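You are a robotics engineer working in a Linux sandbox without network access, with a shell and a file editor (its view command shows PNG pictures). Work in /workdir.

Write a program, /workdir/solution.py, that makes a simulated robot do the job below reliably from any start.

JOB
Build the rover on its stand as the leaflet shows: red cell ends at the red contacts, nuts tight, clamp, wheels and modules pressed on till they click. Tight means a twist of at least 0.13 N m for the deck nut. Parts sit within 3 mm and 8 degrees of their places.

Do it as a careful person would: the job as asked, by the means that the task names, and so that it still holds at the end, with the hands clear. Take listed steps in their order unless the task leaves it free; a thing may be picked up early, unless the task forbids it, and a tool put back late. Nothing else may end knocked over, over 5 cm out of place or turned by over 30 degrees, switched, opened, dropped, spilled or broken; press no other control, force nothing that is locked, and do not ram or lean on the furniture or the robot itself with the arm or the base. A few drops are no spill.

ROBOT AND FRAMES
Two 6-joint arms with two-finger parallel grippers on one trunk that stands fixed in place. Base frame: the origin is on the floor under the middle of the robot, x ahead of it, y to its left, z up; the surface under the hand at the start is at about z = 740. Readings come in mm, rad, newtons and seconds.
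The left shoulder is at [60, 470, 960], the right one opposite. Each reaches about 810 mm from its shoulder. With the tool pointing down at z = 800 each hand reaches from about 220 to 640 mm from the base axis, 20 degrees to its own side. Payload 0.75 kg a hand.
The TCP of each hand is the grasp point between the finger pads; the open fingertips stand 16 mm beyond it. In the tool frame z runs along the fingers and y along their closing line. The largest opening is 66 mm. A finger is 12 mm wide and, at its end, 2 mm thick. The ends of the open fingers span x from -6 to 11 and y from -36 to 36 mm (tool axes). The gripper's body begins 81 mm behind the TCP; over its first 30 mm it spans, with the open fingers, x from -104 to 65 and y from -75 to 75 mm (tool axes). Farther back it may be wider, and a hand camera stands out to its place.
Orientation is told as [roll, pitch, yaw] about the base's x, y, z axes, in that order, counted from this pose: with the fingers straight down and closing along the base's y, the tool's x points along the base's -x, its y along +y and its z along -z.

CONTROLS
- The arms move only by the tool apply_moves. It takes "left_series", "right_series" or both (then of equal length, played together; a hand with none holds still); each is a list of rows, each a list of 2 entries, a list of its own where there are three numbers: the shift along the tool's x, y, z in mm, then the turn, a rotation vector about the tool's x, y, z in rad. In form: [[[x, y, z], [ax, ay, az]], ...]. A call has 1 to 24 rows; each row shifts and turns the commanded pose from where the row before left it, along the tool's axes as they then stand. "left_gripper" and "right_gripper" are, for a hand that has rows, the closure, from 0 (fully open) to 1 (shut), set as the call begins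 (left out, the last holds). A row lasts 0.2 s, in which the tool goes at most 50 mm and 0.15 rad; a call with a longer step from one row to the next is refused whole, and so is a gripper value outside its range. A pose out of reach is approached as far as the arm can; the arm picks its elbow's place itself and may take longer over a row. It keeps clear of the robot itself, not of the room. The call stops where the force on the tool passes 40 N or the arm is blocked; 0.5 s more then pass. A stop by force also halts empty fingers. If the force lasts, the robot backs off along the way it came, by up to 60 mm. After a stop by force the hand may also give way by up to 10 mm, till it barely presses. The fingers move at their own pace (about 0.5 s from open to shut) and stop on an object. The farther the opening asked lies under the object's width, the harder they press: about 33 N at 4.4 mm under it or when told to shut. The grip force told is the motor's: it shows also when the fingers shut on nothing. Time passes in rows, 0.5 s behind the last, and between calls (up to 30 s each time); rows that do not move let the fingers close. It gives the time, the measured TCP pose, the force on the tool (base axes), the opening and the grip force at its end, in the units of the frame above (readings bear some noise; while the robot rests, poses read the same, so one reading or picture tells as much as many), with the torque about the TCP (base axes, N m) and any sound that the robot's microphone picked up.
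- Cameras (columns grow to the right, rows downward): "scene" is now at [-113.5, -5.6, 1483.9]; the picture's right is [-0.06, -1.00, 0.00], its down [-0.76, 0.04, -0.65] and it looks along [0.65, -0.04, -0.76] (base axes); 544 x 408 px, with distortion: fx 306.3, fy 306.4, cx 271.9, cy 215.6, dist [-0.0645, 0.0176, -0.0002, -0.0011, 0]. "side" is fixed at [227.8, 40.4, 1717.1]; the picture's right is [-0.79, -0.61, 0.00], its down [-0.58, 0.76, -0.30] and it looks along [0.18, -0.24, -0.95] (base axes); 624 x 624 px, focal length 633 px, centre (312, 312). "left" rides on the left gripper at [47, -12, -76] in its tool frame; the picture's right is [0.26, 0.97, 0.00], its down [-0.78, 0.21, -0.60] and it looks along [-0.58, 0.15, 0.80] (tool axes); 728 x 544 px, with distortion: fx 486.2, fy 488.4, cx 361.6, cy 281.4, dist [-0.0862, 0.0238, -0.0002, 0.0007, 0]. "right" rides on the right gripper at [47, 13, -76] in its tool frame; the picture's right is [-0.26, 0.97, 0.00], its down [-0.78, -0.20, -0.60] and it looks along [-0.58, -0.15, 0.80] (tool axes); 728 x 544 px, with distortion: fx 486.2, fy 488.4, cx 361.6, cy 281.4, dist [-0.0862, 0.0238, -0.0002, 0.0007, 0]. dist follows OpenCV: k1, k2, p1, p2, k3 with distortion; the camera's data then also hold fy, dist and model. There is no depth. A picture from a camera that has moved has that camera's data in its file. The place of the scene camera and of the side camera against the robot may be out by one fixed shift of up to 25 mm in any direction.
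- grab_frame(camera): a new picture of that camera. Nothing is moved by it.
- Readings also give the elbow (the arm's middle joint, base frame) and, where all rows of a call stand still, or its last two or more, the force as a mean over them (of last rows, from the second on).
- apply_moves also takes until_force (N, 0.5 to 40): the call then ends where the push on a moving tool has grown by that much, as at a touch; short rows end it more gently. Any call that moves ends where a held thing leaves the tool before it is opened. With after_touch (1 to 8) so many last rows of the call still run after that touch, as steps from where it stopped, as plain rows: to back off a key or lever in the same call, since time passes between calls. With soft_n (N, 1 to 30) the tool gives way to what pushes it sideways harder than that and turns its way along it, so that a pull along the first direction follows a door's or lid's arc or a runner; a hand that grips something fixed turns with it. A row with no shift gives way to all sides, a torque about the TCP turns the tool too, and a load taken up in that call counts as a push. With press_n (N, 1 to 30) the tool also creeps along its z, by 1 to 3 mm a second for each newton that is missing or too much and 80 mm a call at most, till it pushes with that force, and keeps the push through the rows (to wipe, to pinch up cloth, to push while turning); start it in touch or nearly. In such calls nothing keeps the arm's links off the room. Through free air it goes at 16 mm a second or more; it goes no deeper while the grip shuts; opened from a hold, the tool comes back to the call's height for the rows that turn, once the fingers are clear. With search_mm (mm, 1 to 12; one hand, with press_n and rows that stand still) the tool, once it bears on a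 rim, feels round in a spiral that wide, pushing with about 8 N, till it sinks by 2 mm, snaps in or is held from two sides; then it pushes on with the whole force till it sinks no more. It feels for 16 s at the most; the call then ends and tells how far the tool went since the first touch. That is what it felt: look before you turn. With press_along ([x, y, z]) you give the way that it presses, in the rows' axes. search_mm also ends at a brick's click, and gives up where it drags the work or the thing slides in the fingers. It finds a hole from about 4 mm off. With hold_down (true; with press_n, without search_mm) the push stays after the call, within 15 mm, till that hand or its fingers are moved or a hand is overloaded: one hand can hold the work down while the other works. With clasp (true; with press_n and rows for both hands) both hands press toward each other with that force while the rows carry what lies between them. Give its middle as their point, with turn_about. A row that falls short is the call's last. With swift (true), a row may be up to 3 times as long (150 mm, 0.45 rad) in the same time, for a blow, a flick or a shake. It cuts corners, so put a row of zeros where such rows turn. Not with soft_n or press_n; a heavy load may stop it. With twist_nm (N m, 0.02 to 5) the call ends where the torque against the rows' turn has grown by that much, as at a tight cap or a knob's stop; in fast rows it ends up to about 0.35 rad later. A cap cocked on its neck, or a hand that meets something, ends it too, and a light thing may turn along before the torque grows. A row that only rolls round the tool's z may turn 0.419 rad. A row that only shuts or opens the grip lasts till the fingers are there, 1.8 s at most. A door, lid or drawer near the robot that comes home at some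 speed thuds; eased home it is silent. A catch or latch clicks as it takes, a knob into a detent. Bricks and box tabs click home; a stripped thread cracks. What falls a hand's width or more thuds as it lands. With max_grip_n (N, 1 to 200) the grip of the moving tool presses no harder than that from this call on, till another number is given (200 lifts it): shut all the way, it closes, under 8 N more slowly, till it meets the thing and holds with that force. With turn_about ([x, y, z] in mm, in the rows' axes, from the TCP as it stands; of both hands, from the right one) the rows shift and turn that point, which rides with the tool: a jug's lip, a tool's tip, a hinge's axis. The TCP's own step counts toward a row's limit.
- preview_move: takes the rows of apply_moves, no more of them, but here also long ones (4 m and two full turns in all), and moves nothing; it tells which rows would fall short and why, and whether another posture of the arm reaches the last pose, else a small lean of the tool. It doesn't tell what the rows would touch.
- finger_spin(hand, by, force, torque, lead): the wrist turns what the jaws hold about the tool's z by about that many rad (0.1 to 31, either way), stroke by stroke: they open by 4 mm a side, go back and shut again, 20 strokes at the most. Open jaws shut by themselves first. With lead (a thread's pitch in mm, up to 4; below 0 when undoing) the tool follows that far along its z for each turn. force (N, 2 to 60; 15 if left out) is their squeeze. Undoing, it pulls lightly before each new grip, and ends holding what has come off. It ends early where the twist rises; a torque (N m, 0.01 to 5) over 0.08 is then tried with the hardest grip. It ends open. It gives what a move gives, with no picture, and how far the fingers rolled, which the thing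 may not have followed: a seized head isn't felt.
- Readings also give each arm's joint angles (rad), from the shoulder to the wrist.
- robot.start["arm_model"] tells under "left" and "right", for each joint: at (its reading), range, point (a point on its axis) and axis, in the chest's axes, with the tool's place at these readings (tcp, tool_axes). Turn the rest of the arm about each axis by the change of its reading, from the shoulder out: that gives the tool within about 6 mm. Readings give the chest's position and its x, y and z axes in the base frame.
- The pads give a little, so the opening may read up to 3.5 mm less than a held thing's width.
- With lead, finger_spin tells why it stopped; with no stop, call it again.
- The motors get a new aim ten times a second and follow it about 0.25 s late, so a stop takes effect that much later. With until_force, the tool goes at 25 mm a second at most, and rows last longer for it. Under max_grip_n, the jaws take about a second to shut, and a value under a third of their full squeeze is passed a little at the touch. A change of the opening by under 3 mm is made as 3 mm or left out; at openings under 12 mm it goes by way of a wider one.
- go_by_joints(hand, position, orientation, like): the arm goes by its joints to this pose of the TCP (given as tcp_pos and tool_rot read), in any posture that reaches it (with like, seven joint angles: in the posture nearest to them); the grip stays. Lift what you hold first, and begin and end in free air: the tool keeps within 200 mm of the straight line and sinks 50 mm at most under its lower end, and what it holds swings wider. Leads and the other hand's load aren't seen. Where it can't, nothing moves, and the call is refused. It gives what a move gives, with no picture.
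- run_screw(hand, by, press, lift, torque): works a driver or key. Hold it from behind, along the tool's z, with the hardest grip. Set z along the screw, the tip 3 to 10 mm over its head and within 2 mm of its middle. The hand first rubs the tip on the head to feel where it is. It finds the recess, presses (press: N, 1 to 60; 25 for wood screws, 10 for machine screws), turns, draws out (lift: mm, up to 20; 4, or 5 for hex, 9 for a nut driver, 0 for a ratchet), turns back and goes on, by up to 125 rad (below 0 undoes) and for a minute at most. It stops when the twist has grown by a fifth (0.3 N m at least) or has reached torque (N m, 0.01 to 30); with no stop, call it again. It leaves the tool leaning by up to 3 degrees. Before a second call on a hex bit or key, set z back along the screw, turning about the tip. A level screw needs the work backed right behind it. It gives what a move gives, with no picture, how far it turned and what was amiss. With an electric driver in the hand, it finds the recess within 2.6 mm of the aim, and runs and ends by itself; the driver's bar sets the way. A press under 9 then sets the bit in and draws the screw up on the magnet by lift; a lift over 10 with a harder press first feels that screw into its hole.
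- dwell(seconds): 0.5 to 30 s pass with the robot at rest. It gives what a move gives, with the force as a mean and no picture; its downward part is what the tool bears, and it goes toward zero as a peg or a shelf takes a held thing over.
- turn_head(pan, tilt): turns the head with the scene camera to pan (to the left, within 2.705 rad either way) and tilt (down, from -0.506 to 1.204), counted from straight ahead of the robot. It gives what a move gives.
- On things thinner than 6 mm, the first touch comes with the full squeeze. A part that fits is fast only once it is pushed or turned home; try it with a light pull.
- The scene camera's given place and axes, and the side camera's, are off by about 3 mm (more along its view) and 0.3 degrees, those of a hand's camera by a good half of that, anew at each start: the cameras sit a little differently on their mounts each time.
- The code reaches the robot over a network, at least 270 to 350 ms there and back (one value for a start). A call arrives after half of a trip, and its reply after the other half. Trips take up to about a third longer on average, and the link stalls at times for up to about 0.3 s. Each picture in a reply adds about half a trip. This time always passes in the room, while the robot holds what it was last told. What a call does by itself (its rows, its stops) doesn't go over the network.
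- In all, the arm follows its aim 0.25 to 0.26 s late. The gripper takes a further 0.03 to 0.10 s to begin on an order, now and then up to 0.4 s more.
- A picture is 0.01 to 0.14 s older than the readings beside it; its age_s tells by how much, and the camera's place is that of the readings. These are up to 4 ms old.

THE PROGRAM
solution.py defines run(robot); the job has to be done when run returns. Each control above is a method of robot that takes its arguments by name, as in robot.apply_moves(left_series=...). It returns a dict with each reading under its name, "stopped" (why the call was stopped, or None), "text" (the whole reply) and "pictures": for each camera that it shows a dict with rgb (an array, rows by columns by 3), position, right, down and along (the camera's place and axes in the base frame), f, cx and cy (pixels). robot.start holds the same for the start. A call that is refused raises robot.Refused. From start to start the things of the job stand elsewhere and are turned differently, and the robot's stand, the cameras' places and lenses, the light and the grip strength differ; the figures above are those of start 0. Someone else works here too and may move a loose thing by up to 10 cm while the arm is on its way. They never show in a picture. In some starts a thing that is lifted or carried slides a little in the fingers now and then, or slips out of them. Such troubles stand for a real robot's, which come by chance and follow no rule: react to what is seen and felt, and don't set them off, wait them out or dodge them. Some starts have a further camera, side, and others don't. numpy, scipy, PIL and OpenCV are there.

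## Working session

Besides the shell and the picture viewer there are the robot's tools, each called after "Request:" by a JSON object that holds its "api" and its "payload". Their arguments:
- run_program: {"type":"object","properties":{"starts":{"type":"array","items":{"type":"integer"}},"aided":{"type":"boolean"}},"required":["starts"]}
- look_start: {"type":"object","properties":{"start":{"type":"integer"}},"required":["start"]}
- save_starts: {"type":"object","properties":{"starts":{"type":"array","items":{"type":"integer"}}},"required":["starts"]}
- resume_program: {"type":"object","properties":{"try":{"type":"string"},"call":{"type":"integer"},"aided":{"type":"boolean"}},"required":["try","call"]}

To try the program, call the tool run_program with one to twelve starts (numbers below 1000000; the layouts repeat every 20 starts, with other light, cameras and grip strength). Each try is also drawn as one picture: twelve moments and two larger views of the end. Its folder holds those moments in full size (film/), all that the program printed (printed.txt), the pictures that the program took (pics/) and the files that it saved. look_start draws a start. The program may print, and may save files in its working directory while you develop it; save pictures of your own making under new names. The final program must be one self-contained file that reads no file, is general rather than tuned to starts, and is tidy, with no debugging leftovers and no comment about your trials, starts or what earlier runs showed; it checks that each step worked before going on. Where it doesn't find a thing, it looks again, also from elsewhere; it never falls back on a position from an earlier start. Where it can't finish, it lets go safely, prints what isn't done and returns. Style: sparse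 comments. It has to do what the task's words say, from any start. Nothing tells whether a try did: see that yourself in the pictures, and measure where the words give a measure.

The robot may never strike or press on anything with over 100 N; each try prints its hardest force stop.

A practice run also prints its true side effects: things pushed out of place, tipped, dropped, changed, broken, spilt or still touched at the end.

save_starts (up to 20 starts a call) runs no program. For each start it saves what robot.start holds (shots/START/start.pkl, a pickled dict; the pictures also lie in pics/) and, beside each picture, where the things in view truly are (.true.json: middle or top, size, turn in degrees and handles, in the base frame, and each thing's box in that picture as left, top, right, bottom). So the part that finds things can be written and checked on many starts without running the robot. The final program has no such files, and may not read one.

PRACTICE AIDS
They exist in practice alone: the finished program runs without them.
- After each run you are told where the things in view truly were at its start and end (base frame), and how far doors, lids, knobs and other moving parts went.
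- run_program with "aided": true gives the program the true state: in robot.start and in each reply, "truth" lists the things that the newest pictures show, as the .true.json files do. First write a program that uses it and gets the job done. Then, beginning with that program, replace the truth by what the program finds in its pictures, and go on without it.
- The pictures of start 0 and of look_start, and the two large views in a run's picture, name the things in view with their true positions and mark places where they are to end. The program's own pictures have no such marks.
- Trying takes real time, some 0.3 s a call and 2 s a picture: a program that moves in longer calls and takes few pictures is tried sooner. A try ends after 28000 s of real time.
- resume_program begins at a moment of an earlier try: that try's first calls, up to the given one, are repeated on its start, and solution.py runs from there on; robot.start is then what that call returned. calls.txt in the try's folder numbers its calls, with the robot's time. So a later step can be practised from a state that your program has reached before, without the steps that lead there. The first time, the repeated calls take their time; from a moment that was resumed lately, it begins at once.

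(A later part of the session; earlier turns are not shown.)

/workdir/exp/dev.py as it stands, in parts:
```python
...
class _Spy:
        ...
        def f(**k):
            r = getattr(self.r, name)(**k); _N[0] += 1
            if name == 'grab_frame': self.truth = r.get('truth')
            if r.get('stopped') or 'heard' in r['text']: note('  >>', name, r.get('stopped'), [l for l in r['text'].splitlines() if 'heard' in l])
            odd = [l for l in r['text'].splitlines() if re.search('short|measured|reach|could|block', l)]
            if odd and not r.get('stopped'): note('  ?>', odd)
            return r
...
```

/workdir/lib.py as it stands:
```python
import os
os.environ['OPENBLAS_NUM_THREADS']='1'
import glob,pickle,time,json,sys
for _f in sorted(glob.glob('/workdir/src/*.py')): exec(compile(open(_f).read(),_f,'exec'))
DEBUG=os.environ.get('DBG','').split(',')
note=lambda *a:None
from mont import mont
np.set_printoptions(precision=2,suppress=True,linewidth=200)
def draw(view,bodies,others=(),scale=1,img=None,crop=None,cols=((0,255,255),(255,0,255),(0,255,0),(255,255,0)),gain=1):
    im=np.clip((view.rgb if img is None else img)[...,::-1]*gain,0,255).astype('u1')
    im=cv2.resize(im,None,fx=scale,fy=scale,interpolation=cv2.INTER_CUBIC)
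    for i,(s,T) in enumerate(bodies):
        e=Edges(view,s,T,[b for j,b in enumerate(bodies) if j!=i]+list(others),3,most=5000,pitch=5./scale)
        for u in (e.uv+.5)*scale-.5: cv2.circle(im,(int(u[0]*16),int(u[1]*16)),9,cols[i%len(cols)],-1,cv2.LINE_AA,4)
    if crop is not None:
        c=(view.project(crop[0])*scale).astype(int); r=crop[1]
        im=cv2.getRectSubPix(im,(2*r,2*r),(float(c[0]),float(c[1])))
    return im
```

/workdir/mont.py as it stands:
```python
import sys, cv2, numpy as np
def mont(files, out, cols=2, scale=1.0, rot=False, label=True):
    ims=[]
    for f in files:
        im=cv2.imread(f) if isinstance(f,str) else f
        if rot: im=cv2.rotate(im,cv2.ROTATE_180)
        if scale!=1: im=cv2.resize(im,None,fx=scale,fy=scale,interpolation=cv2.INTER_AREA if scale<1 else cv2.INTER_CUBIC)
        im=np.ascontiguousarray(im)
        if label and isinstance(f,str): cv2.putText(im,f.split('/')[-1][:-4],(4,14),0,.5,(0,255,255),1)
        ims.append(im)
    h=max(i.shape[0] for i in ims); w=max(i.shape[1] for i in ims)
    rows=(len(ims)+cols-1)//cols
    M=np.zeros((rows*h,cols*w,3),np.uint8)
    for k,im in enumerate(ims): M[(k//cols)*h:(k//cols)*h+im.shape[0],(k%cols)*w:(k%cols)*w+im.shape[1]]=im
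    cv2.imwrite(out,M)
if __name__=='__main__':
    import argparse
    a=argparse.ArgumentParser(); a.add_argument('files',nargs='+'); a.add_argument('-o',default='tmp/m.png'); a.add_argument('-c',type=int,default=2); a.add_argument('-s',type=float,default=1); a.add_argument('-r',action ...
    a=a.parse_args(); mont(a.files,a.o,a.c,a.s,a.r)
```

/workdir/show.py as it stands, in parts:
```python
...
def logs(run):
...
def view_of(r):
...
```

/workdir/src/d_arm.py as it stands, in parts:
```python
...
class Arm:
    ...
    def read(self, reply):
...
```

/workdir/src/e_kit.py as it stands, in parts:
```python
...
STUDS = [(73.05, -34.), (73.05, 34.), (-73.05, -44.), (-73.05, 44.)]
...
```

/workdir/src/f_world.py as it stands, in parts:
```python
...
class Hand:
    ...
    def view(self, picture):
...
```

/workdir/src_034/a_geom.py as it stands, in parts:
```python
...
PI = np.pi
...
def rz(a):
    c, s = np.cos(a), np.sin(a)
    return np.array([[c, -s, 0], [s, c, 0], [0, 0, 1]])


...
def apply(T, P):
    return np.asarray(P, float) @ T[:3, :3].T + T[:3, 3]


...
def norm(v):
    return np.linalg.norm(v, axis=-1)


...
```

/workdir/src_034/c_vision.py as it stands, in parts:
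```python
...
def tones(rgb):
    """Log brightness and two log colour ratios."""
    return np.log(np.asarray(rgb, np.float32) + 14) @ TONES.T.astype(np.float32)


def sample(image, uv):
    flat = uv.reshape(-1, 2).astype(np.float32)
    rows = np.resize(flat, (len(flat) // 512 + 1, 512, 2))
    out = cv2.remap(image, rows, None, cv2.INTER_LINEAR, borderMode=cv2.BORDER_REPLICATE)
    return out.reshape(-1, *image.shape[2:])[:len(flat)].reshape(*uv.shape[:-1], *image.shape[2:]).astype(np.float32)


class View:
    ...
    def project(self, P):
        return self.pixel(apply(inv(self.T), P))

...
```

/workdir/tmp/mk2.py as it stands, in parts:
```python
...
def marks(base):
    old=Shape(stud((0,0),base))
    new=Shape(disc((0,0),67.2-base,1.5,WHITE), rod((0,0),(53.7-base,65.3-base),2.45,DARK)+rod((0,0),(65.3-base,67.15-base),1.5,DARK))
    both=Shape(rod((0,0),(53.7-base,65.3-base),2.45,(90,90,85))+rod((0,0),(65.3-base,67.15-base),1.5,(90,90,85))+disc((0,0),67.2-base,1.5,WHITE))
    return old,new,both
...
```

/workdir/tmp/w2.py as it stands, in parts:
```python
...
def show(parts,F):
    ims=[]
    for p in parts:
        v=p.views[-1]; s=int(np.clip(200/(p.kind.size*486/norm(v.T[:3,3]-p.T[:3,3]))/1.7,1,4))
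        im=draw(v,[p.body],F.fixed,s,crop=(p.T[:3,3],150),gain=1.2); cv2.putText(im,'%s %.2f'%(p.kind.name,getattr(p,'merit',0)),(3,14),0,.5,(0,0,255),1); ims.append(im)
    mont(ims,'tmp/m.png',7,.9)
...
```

View /workdir/tmp/m.png

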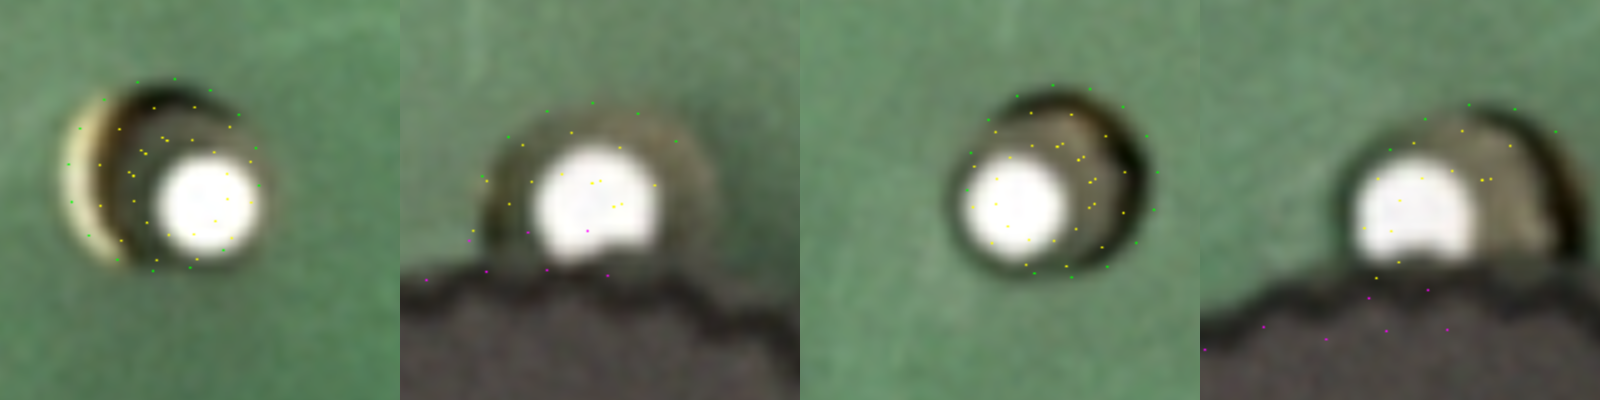

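```bash
cd /workdir && cat > tmp/n3.py <<'EOF'
from lib import *
import show,re
ims=[];cases=[]
for d in sorted(glob.glob('/workdir/runs/03[45]_start*')):
    run=d.split('/')[-1]; lines=open(d+'/out.txt').read().split('DONE deck')
    if len(lines)<2: continue
    L=show.logs(run)
    for l in lines[1].split('DONE controller')[0].splitlines():
        w=l.split()
        if len(w)>2 and w[1]=='mark':
            c=int(w[0]); r=L[c]; v=show.view_of(r)
            P=apply(r['chassis'],np.array([(*a,67.2) for a in STUDS]))
            aim=apply(r['tool'],[3,0,12]) if r['load'] else v.T[:3,3]+140*v.T[:3,2]
            k=norm((P-aim)[:,:2]).argmin()
            cases.append((run,c,k,int(w[2]),bool(r['load']),r))
pickle.dump(cases,open('/workdir/tmp/marks.pkl','wb'))
print(len(cases))
for run,c,k,n,load,r in cases:
    if n>15 and not load and len(ims)<96:
        v=show.view_of(r); uv=v.project(apply(r['chassis'],np.array([*STUDS[k],66.])))
        im=cv2.getRectSubPix(np.ascontiguousarray(v.raw),(44,44),tuple(float(x) for x in uv))
        ims.append(cv2.resize(im,None,fx=3,fy=3,interpolation=cv2.INTER_CUBIC))
rows=[np.hstack(ims[i:i+12]+[0*ims[0]]*(12-len(ims[i:i+12]))) for i in range(0,len(ims),12)]
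cv2.imwrite('/workdir/tmp/m.png',np.vstack(rows)[...,::-1])
EOF
./py tmp/n3.py
```

```text
425
```

View /workdir/tmp/m.png

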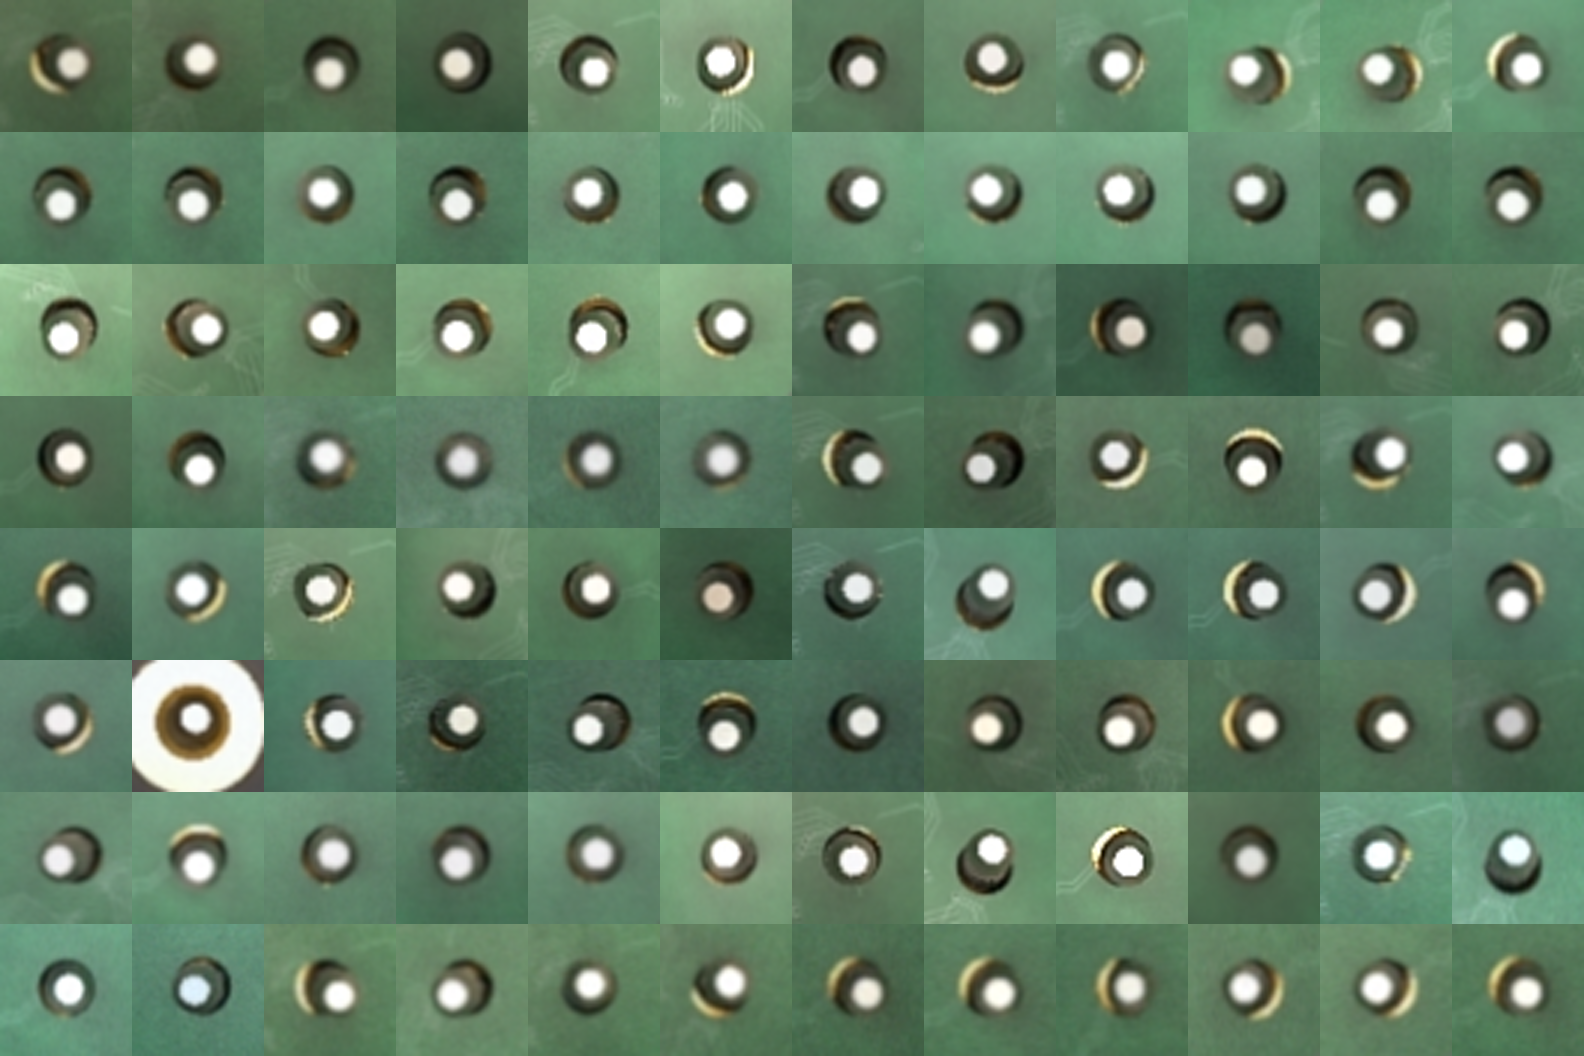

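```bash
cd /workdir && cat > tmp/n4.py <<'EOF'
from lib import *
cases=pickle.load(open('/workdir/tmp/marks.pkl','rb'))
s=[c for c in cases if c[3]>15 and not c[4]]
for run,c,k,n,load,r in s[59:64]: print(run,c,k,n,[(t['centre'],t['tilt']) for t in r['truth'] if 'nut' in t['name']])
EOF
./py tmp/n4.py
```

```text
034_start219 955 3 30 [([534.0, -74.0, 815.0], 0), ([470.0, -398.0, 749.0], 38), ([535.0, -6.0, 815.0], 0), ([388.0, -82.0, 815.0], 0)]
034_start219 1090 3 26 [([535.0, -74.0, 815.0], 0), ([381.0, 24.0, 754.0], 180), ([535.0, -6.0, 815.0], 0), ([389.0, -84.0, 815.0], 0)]
034_start219 1311 3 26 [([535.0, -74.0, 815.0], 0), ([389.0, 4.0, 815.0], 180), ([535.0, -6.0, 815.0], 0), ([389.0, -84.0, 815.0], 0)]
034_start219 1514 3 30 [([535.0, -74.0, 815.0], 0), ([388.0, 30.0, 754.0], 0), ([535.0, -6.0, 815.0], 0), ([389.0, -84.0, 815.0], 0)]
035_start300 556 0 30 [([409.0, -355.0, 754.0], 0), ([409.0, -405.0, 754.0], 0), ([361.0, -355.0, 754.0], 0), ([334.0, -472.0, 754.0], 0)]
```

```bash
cd /workdir && cat > tmp/n5.py <<'EOF'
import glob,re
for d in sorted(glob.glob('/workdir/runs/035_start*')):
    t=open(d+'/out.txt').read().split('DONE deck')
    if len(t)<2: continue
    line=''; print(d[-3:])
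    for l in t[1].split('DONE nut')[:4]:
      for l in l.replace('np.float64','').splitlines():
        w=l.split(); n=[float(x) for x in re.findall(r'-?\d+\.\d*',l)]
        if len(w)>2 and w[1]=='to' and n[0]<3: line+=' %.1f:%.1f(%.1f,%.0fN)'%(n[0],n[2],(n[3]**2+n[4]**2)**.5,n[8])
        if len(w)>2 and w[1]=='seated': line+=' S%.1f'%n[0]
        if len(w)>2 and w[1]=='inspect' and line: print('  ',w[0],line[:330],'I%.2f'%n[0]); line=''
EOF
python3 tmp/n5.py
```

```text
300
   582  1.0:-0.7(0.9,3N) -0.3:-0.8(0.8,3N) S-0.6 I0.47
   720  1.0:4.0(1.0,0N) -0.3:3.7(0.7,2N) 1.0:3.4(0.6,1N) 1.5:1.2(1.8,0N) -0.3:0.1(1.1,1N) -0.9:0.7(1.3,-0N) -0.3:1.0(1.8,1N) -0.3:-0.8(1.5,1N) -1.8:-1.1(1.5,1N) S-0.9 I0.42
   876  1.0:1.1(0.5,1N) -0.3:-0.3(0.6,1N) S-0.1 I0.42
   1020  1.0:0.4(0.7,6N) -0.3:0.4(0.6,6N) S0.7 I0.49
303
   562  1.0:0.3(0.9,1N) -0.3:-1.1(0.6,1N) S-1.1 I0.53
   698  1.0:2.7(1.0,2N) -0.3:-1.4(0.9,0N) S-0.9 I0.50
   860  1.0:0.0(0.4,1N) -0.3:-0.7(1.2,3N) -1.7:-0.7(1.1,6N) S-1.3 I0.60
   982  1.0:0.1(0.5,0N) -0.3:0.0(0.4,0N) S-0.3 I0.56
304
   640  1.0:2.2(1.4,0N) -0.3:2.1(2.1,1N) 0.1:2.0(2.0,1N) 0.5:1.8(1.4,0N) 0.3:1.5(1.3,0N) -0.0:0.7(1.0,5N) S2.3 -0.3:0.9(1.6,6N) -0.3:0.9(1.7,3N) S1.0 1.0:1.0(0.7,-1N) -0.3:1.1(0.8,-1N) -0.9:1.4(0.5,1N) -0.1:1.4(0.4,-1N) -0.1:0.8(0.5,2N) S1.1 -0.3:0.9(0.6,0N) -0.3:0.7(0.8,4N) S1.0 1.0:0.8(0.9,1N) -0.3:-0.6(1.8,-1N) -1.6:-0.7(1.7,1N) -1. I0.49
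   819  1.0:1.4(0.9,-0N) -0.3:0.7(1.7,3N) -0.3:0.5(1.8,6N) S1.2 -0.3:0.7(3.0,2N) -0.3:0.5(2.5,2N) -0.5:0.4(3.0,7N) S1.1 1.0:2.7(1.4,-1N) -0.3:1.3(1.0,-0N) -0.7:1.2(1.1,0N) -0.3:0.7(1.3,-1N) -0.3:0.8(1.4,0N) -0.3:0.7(3.3,6N) S1.4 -0.3:1.1(3.4,-1N) -0.3:0.7(4.2,5N) S1.1 1.0:2.2(0.7,1N) -0.3:0.8(0.4,2N) -0.3:0.8(0.6,3N) S1.0 -0.3:0.9(0.8, I0.45
   983  1.0:2.8(1.9,0N) -0.3:0.8(0.5,-0N) S1.0 I0.69
   1115  1.0:-0.2(0.4,5N) -0.3:-0.4(0.3,8N) S0.1 I0.61
   1311  1.0:2.5(0.8,1N) -0.3:0.1(1.0,3N) S-0.7 I0.52
305
   522  1.0:-0.6(0.9,2N) -0.3:-0.5(0.6,-3N) S0.1 I0.41
   684  1.0:2.7(1.0,1N) -0.3:0.8(1.0,1N) -0.3:0.7(1.0,1N) -0.3:-0.8(1.0,2N) S-1.0 I0.54
   923  1.0:1.2(0.4,1N) -0.3:0.7(1.0,1N) -0.3:0.6(1.3,2N) -0.4:-0.6(1.3,9N) S-0.7 I0.38
   1095  1.0:2.0(1.0,0N) -0.3:0.5(1.7,1N) -0.5:-1.2(1.5,0N) -2.2:-1.3(1.6,7N) S-1.2 I0.54
306
   589  1.0:1.2(1.0,1N) -0.3:0.5(1.1,0N) -0.5:-0.1(0.6,1N) S-0.2 I0.52
   729  1.0:0.9(0.1,1N) -0.3:-0.3(0.2,3N) S-0.4 I0.56
   866  1.0:2.0(1.9,1N) -0.3:-1.0(0.6,-1N) S-0.9 I0.57
   1007  1.0:1.6(0.4,0N) -0.3:0.1(0.6,1N) S0.4 I0.56
307
   537  1.0:1.9(0.4,1N) -0.3:-0.8(0.6,0N) S-0.1 -1.1:-1.7(3.0,2N) -2.7:-1.7(3.0,-2N) -2.7:-1.7(2.9,3N) -2.7:-1.7(2.9,2N) S-1.1 1.0:-0.4(0.6,1N) -0.3:-0.2(0.2,-1N) S0.4 I0.02
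   573  1.0:2.1(0.2,0N) -0.3:0.3(0.2,1N) S0.9 I0.05
   705  1.0:3.5(2.0,0N) -0.3:0.7(1.8,1N) -0.3:0.1(1.5,1N) -0.9:-0.1(1.0,1N) -1.1:-1.1(1.1,2N) -2.1:-1.2(1.0,8N) S-0.6 I0.45
   840  1.0:1.2(1.8,1N) -0.3:-1.1(1.6,0N) -2.1:-1.1(1.6,3N) -2.1:-1.2(1.5,4N) S-0.3 I0.53
308
   547  1.0:2.1(0.1,1N) -0.3:0.2(0.6,0N) S0.2 I0.44
   704  1.0:0.7(1.3,1N) -0.3:0.3(1.2,1N) -0.7:-0.1(1.1,0N) -1.2:-0.7(1.2,-0N) -1.7:-0.9(1.1,0N) -1.9:-1.1(1.0,9N) S-1.0 I0.45
   872  1.0:2.7(0.3,1N) -0.3:1.7(1.4,2N) -0.3:0.2(1.0,2N) S0.3 I0.43
   993  1.0:1.1(0.2,1N) -0.3:0.2(0.3,0N) S0.2 I0.47
310
   695  1.0:1.3(0.9,1N) -0.3:-0.6(0.6,1N) S-0.4 I0.49
   806  1.0:2.5(0.7,2N) -0.3:-0.9(0.6,2N) S-0.5 I0.58
   925  1.0:-0.1(1.2,4N) -0.3:-0.2(1.2,5N) -1.2:-0.2(1.1,5N) S-0.1 I0.47
   1065  1.0:2.4(2.0,1N) -0.3:-1.4(0.8,3N) S-1.6 I0.66
313
   805  1.0:0.3(1.3,2N) -0.3:-0.6(1.5,1N) -1.6:-0.6(1.5,2N) -1.6:-0.9(1.6,9N) S-1.4 I0.51
   958  1.0:0.3(1.3,1N) -0.3:0.1(1.4,0N) -0.9:0.1(1.4,0N) -0.9:0.1(1.4,2N) -0.9:0.1(1.4,1N) -0.9:0.2(1.5,6N) S-0.3 I0.55
   1136  1.0:0.0(0.3,1N) -0.3:-0.2(0.3,9N) S-0.2 I0.60
   1287  1.0:1.4(0.2,1N) -0.3:-0.3(1.7,0N) -1.3:-0.3(1.2,-0N) -1.3:-1.3(1.1,4N) S-1.3 I0.59
314
   684  1.0:3.0(1.7,0N) -0.3:2.5(2.0,0N) 0.6:2.3(1.8,0N) 0.8:1.5(0.6,-0N) -0.0:1.2(0.5,1N) -0.3:-0.1(0.5,0N) S-0.4 I0.55
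   828  1.0:3.9(2.3,1N) -0.3:1.3(1.6,2N) -0.7:1.1(1.7,1N) -0.4:-0.2(2.5,-0N) -1.2:-0.3(2.4,-1N) -1.3:-0.4(2.5,3N) -1.4:-0.5(2.7,8N) S-0.5 I0.56
   982  1.0:2.2(0.9,1N) -0.3:-0.7(0.3,-0N) S-0.5 I0.44
   1189  1.0:-0.3(0.7,2N) -0.3:-0.3(0.5,2N) S-0.5 I0.57
315
   502  1.0:-1.2(1.6,-1N) -0.3:-1.4(1.2,8N) -2.4:-1.4(1.2,5N) S-1.2 I0.41
   634  1.0:0.6(0.5,1N) -0.3:0.1(0.4,0N) S0.4 I0.50
   768  1.0:1.3(1.0,2N) -0.3:-0.3(0.7,4N) S0.0 I0.59
   921  1.0:2.5(0.6,1N) -0.3:1.2(0.1,3N) -0.8:1.2(0.1,3N) -0.3:1.1(0.2,2N) -0.4:0.6(0.1,2N) S0.3 I0.52
   1058  1.0:0.3(0.2,2N) -0.3:-0.9(0.2,4N) S-0.5 I0.55
```

```bash
cd /workdir && sed -n 1,94p src/c_vision.py; cat src/a_geom.py | grep -n "^def \|^class \|^[A-Z]"
```

```text
# ---------------------------------------------------------------- pictures

TONES = np.array([[1 / 3, 1 / 3, 1 / 3], [1., -1, 0], [0, -1, 1.]])


def tones(rgb):
    """Log brightness and two log colour ratios."""
    return np.log(np.asarray(rgb, np.float32) + 14) @ TONES.T.astype(np.float32)


def sample(image, uv):
    flat = uv.reshape(-1, 2).astype(np.float32)
    rows = np.resize(flat, (len(flat) // 512 + 1, 512, 2))
    out = cv2.remap(image, rows, None, cv2.INTER_LINEAR, borderMode=cv2.BORDER_REPLICATE)
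    return out.reshape(-1, *image.shape[2:])[:len(flat)].reshape(*uv.shape[:-1], *image.shape[2:]).astype(np.float32)


class View:
    """A picture; T is its camera's pose in the frame that things are looked for in."""

    def __init__(self, picture):
        self.rgb = cv2.GaussianBlur(np.ascontiguousarray(picture['rgb']), (0, 0), .7)
        self.focal = np.array([picture['f'], picture.get('fy', picture['f'])])
        self.middle = np.array([picture['cx'], picture['cy']])
        self.dist = np.array(picture.get('dist', np.zeros(5)), float)
        axes = np.array([picture['right'], picture['down'], picture['along']]).T
        self.T = pose(picture['position'], Rotation.from_matrix(axes).as_matrix())
        self.free = np.zeros(self.rgb.shape[:2], np.uint8)
        self.free[3:-3, 3:-3] = 1

    def pixel(self, X):
        """Pixels of points given in the camera's axes."""
        z = np.maximum(X[..., 2], 1.)
        x, y = X[..., 0] / z, X[..., 1] / z
        k1, k2, p1, p2, k3 = self.dist
        r = np.minimum(x * x + y * y, 1.5)
        return np.stack([x * k + 2 * p1 * x * y + p2 * (r + 2 * x * x),
                         y * k + 2 * p2 * x * y + p1 * (r + 2 * y * y)], -1) * self.focal + self.middle

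    def project(self, P):
        return self.pixel(apply(inv(self.T), P))

    def rays(self, uv):
        K = np.array([[self.focal[0], 0, self.middle[0]], [0, self.focal[1], self.middle[1]], [0, 0, 1]])
        xy = cv2.undistortPoints(np.asarray(uv, float).reshape(-1, 1, 2), K, self.dist)[:, 0]
        return unit(np.c_[xy, np.ones(len(xy))]) @ self.T[:3, :3].T

    def on_level(self, uv, z):
        d = self.rays(uv)
        return self.T[:3, 3] + d * ((z - self.T[2, 3]) / d[:, 2:])

    def shows(self, uv):
        u, v = np.moveaxis(np.clip(uv, 0, np.array(self.free.shape[::-1]) - 1).round().astype(int), -1, 0)
        return self.free[v, u] > 0


def shaded(scene, which, normal):
    return scene.colour[which] * (.5 + .5 * np.clip(normal[:, 2:], -.2, 1))


class Edges:
    """The visible edge points of one placed shape, each with the like edges that lie near it in a picture."""
    KEPT, FINEST = 4, .28

    def __init__(self, view, shape, T, others, reach, most=900, pitch=4.):
        eye = view.T[:3, 3]
        P, along, owner, rank, inset = shape.edges(apply(inv(T), eye))
        to_camera = inv(view.T) @ T
        X = apply(to_camera, P)
        stride = np.maximum(1, np.round(pitch * X[:, 2] / view.focal[0] / shape.PITCH))
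        keep = np.flatnonzero((X[:, 2] > 20) & (rank % stride == 0) & view.shows(view.pixel(X)))
        keep = keep[np.linspace(0, len(keep) - 1, min(len(keep), int(2.5 * most))).astype(int)]
        P, along, owner, inset = P[keep], along[keep], owner[keep], inset[keep]
        sight = apply(T, P) - eye
        far = norm(sight)
        side = np.cross(unit(sight), along @ T[:3, :3].T)
        good = norm(side) > .3
        side = unit(side) * (far / view.focal[0])[:, None]
        scene = Scene([(shape, T)] + list(others))
        thin = shape.kind[owner] == LINE
        on_own, colours = thin, []
        for s in (-.35, .35, -.9, .9):
            hit, which, normal = scene.cast(eye, unit(sight + s * side))
            own = (which >= 0) & (scene.body[which] == 0) & (scene.index[which] == owner)
            good &= own | (hit > far - (1.5 if abs(s) < .5 else 6))
            on_own = on_own | own & (abs(s) < .5)
            colours.append(tones(shaded(scene, which, normal)))
        expect = np.where(thin[:, None], tones(shape.colour[owner]), colours[3]) - colours[2]
        good &= on_own & (norm(expect) > .1)
        keep = np.flatnonzero(good)
        keep = keep[np.linspace(0, len(keep) - 1, min(len(keep), most)).astype(int)]
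        self.points, self.owner, thin, self.expect = (P + inset)[keep], owner[keep], thin[keep], expect[keep]
        X = apply(to_camera, self.points)
3:The station and the parts are described by boxes and cylinders. Their edges are fitted to the hand
5:Lengths are in mm, angles in rad.
20:PI = np.pi
21:EX, EY, EZ = np.eye(3)
22:DOWN, ORIGIN = np.diag([-1., 1., -1.]), np.eye(4)
25:class Trouble(Exception):
29:class Stopped(Trouble):
35:def rx(a):
40:def ry(a):
45:def rz(a):
50:def pose(p=(0, 0, 0), R=None):
58:def inv(T):
62:def apply(T, P):
66:def shifted(T, d):
70:def spun(T, a, pivot):
77:def norm(v):
81:def unit(v):
85:def wrap(a, period=2 * PI):
89:def rotation(v):
93:def rotvec(R):
97:def step(d):
102:def change(A, B):
108:def blend(A, B, f):
112:def adjoint(T):
118:def spread(shift, turn):
122:def sliding(shift, lever):
127:def heading(v):
131:def angle(a, b):
135:def swing(a, b):
```

```bash
cd /workdir && cat > tmp/n6.py <<'EOF'
from lib import *
import show
def bright_spot(view, centre, radius, reach):
    grid = np.c_[np.indices((45, 45)).reshape(2, -1).T / 22 - 1, np.zeros(45 ** 2)] * reach
    ring = np.array([rz(a)[:, 0] for a in np.arange(16) * PI / 8])
    inner, outer = (tones(sample(view.rgb, view.project(centre + grid[:, None] + (radius + d) * ring)))[..., 0] for d in (-.45, .45))
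    contrast = inner - outer
    best = (contrast.mean(1) - contrast.std(1)).argmax()
    return grid[best], contrast[best].min(), contrast[best].mean()
cases=pickle.load(open('/workdir/tmp/marks.pkl','rb')); last=None; line=''
for run,c,k,n,load,r in cases:
    if not run.startswith('035'): continue
    v=show.view_of(r); d,lo,me=bright_spot(v,apply(r['chassis'],np.array([*STUDS[k],67.2])),1.5,3.3)
    if (run,k)!=last: print(line[:250]); line='%s %d @%d'%(run[-3:],k,c); last=run,k
    line+=(' | %s%.2f %.2f %.2f'%('L' if load else '',lo,d[0],d[1])) if lo>.1 else ' .'
print(line)
EOF
./py tmp/n6.py
```

```text
300 0 @556 | 0.85 0.15 0.60 | L0.72 0.15 0.75 . .
300 1 @684 | 0.90 -0.15 0.45 . . | L1.08 -0.45 0.45
300 2 @849 | 0.98 0.45 -0.75 . . | L1.14 0.75 -0.60
300 3 @990 | 1.07 0.00 -0.75 . | L0.19 0.45 0.60 | L1.21 0.00 -0.30
303 0 @533 | 0.82 0.15 0.30 . . | L0.91 0.00 -0.30
303 1 @671 | 0.82 -0.45 0.00 . | L0.90 -0.45 0.15 | L1.14 -0.60 0.00
303 2 @831 | 0.85 -0.60 0.45 | L0.58 -0.60 0.45 . .
303 3 @955 | 0.94 -0.30 0.30 . | L0.11 -1.05 1.35 | L1.16 -0.45 0.45
304 0 @586 | 0.67 -0.60 0.60 . . | L0.19 -0.90 0.30 | L0.40 -0.30 0.90 . | L0.21 -0.45 0.15 | L0.20 -1.05 0.30 . | L1.04 -0.60 0.60
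304 1 @751 | 0.66 0.00 0.60 . | L0.56 0.00 0.45 . . . . . . | L0.13 0.45 0.60 | L0.10 0.45 0.30 | L0.10 2.10 0.90 | L0.99 0.00 0.45
304 2 @956 | 0.58 0.60 -0.45 . | L0.48 1.35 -1.20 | L0.68 0.75 -0.45
304 3 @1089 | 0.68 0.15 -0.45 . . | L0.95 0.00 -0.75 | 0.68 0.00 -0.60 | 0.72 0.15 -0.60 | 0.70 0.15 -0.45 . . .
305 0 @497 | 0.77 -0.60 -0.15 | L0.15 1.05 -0.15 . | L0.75 -0.60 0.60
305 1 @656 | 0.75 0.30 0.60 . | L0.13 0.15 1.35 | L0.28 0.75 1.35
305 2 @892 | 0.82 0.60 0.15 | L0.78 0.60 0.15 . | L0.94 0.75 0.60
305 3 @1065 | 0.81 0.45 0.15 | L0.84 0.30 0.00 . | L0.88 0.00 0.30
306 0 @560 | 0.74 -0.60 0.60 . . | L0.78 -0.60 0.75
306 1 @704 | 0.63 -0.15 0.60 . . | L0.76 -0.15 1.05
306 2 @839 | 0.76 0.15 0.30 . . | L0.94 0.00 0.00
306 3 @979 | 0.79 0.00 0.30 | L0.12 0.00 0.60 | L1.04 -0.15 0.30 | L1.08 -0.15 0.00
307 0 @500 | 0.64 0.75 -0.75 | L0.70 0.75 -0.90 . | L0.84 -1.05 0.75 | L0.97 -0.90 0.75 | L0.55 -1.35 0.75 . | 0.69 -0.60 0.75 | L0.61 -0.60 0.75 . . | 0.68 -0.15 0.75 . | L0.29 -0.45 -0.15 | L0.98 -0.45 0.15
307 1 @810 | 0.67 0.60 0.75 . | L0.61 0.60 0.75 | L1.01 0.60 0.75
307 2 @975 | 0.77 0.90 0.45 | 0.72 0.90 0.45 | 0.73 0.75 0.45 | 0.69 0.75 0.45 | 0.73 0.90 0.45 | 0.76 0.75 0.45 | 0.79 0.90 0.45 | 0.86 0.90 0.45 | 0.70 0.75 0.45 | 0.78 0.75 0.45 | 0.77 0.75 0.45 | 0.81 0.90 0.45
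308 0 @520 | 0.78 0.00 0.30 | L0.58 0.15 0.15 . | L1.24 0.30 0.30
308 1 @672 | 0.84 0.45 -0.45 . . | L1.11 0.15 -0.60
308 2 @846 | 0.89 0.60 -0.45 . | L0.64 0.45 -0.15 | L1.14 0.75 -0.30
308 3 @968 | 0.98 0.60 -0.60 . . .
310 0 @670 | 0.68 0.45 0.75 . . | L1.13 0.00 -0.30
310 1 @779 | 0.89 0.15 0.45 . . | L0.71 0.15 0.45
310 2 @898 | 0.79 0.00 0.60 | L0.18 0.60 -0.15 . | L0.91 -0.15 0.90
310 3 @1038 | 0.83 0.45 0.60 | L0.58 0.60 1.05 | L0.59 0.00 0.75 | L0.81 0.30 0.75
313 0 @774 | 0.80 0.15 0.30 . . | L1.11 0.15 -0.30
313 1 @926 | 0.76 0.00 0.60 . . | L0.55 0.60 -0.15
313 2 @1109 | 0.83 0.45 -0.30 . . | L0.90 0.45 -0.75
313 3 @1259 | 0.91 0.60 -0.45 . . | L0.98 0.60 -0.60
314 0 @649 | 0.61 0.00 0.75 . . | L0.43 0.30 0.90
314 1 @793 | 0.62 -0.75 0.60 . . | L0.31 -0.30 0.30
314 2 @955 | 0.80 -0.60 0.75 | L0.65 -0.60 0.60 . | L0.87 -0.90 0.75
314 3 @1160 | 0.77 -0.60 0.60 . . | L0.54 -0.60 1.35
315 0 @473 | 0.67 0.00 -0.15 | L0.46 0.45 -0.15 . | L1.12 -0.30 0.60
315 1 @606 | 0.66 0.45 0.45 . | L0.65 0.60 0.30 | L1.14 0.45 0.45
315 2 @739 | 0.84 0.75 0.30 | L0.79 0.90 0.30 . . | 0.85 0.75 0.30 . . .
315 3 @1023 | 0.86 0.60 0.30 | 0.86 0.75 0.30 | L0.39 0.60 0.60 | L0.11 0.30 -0.90 | L1.03 0.60 0.00
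```

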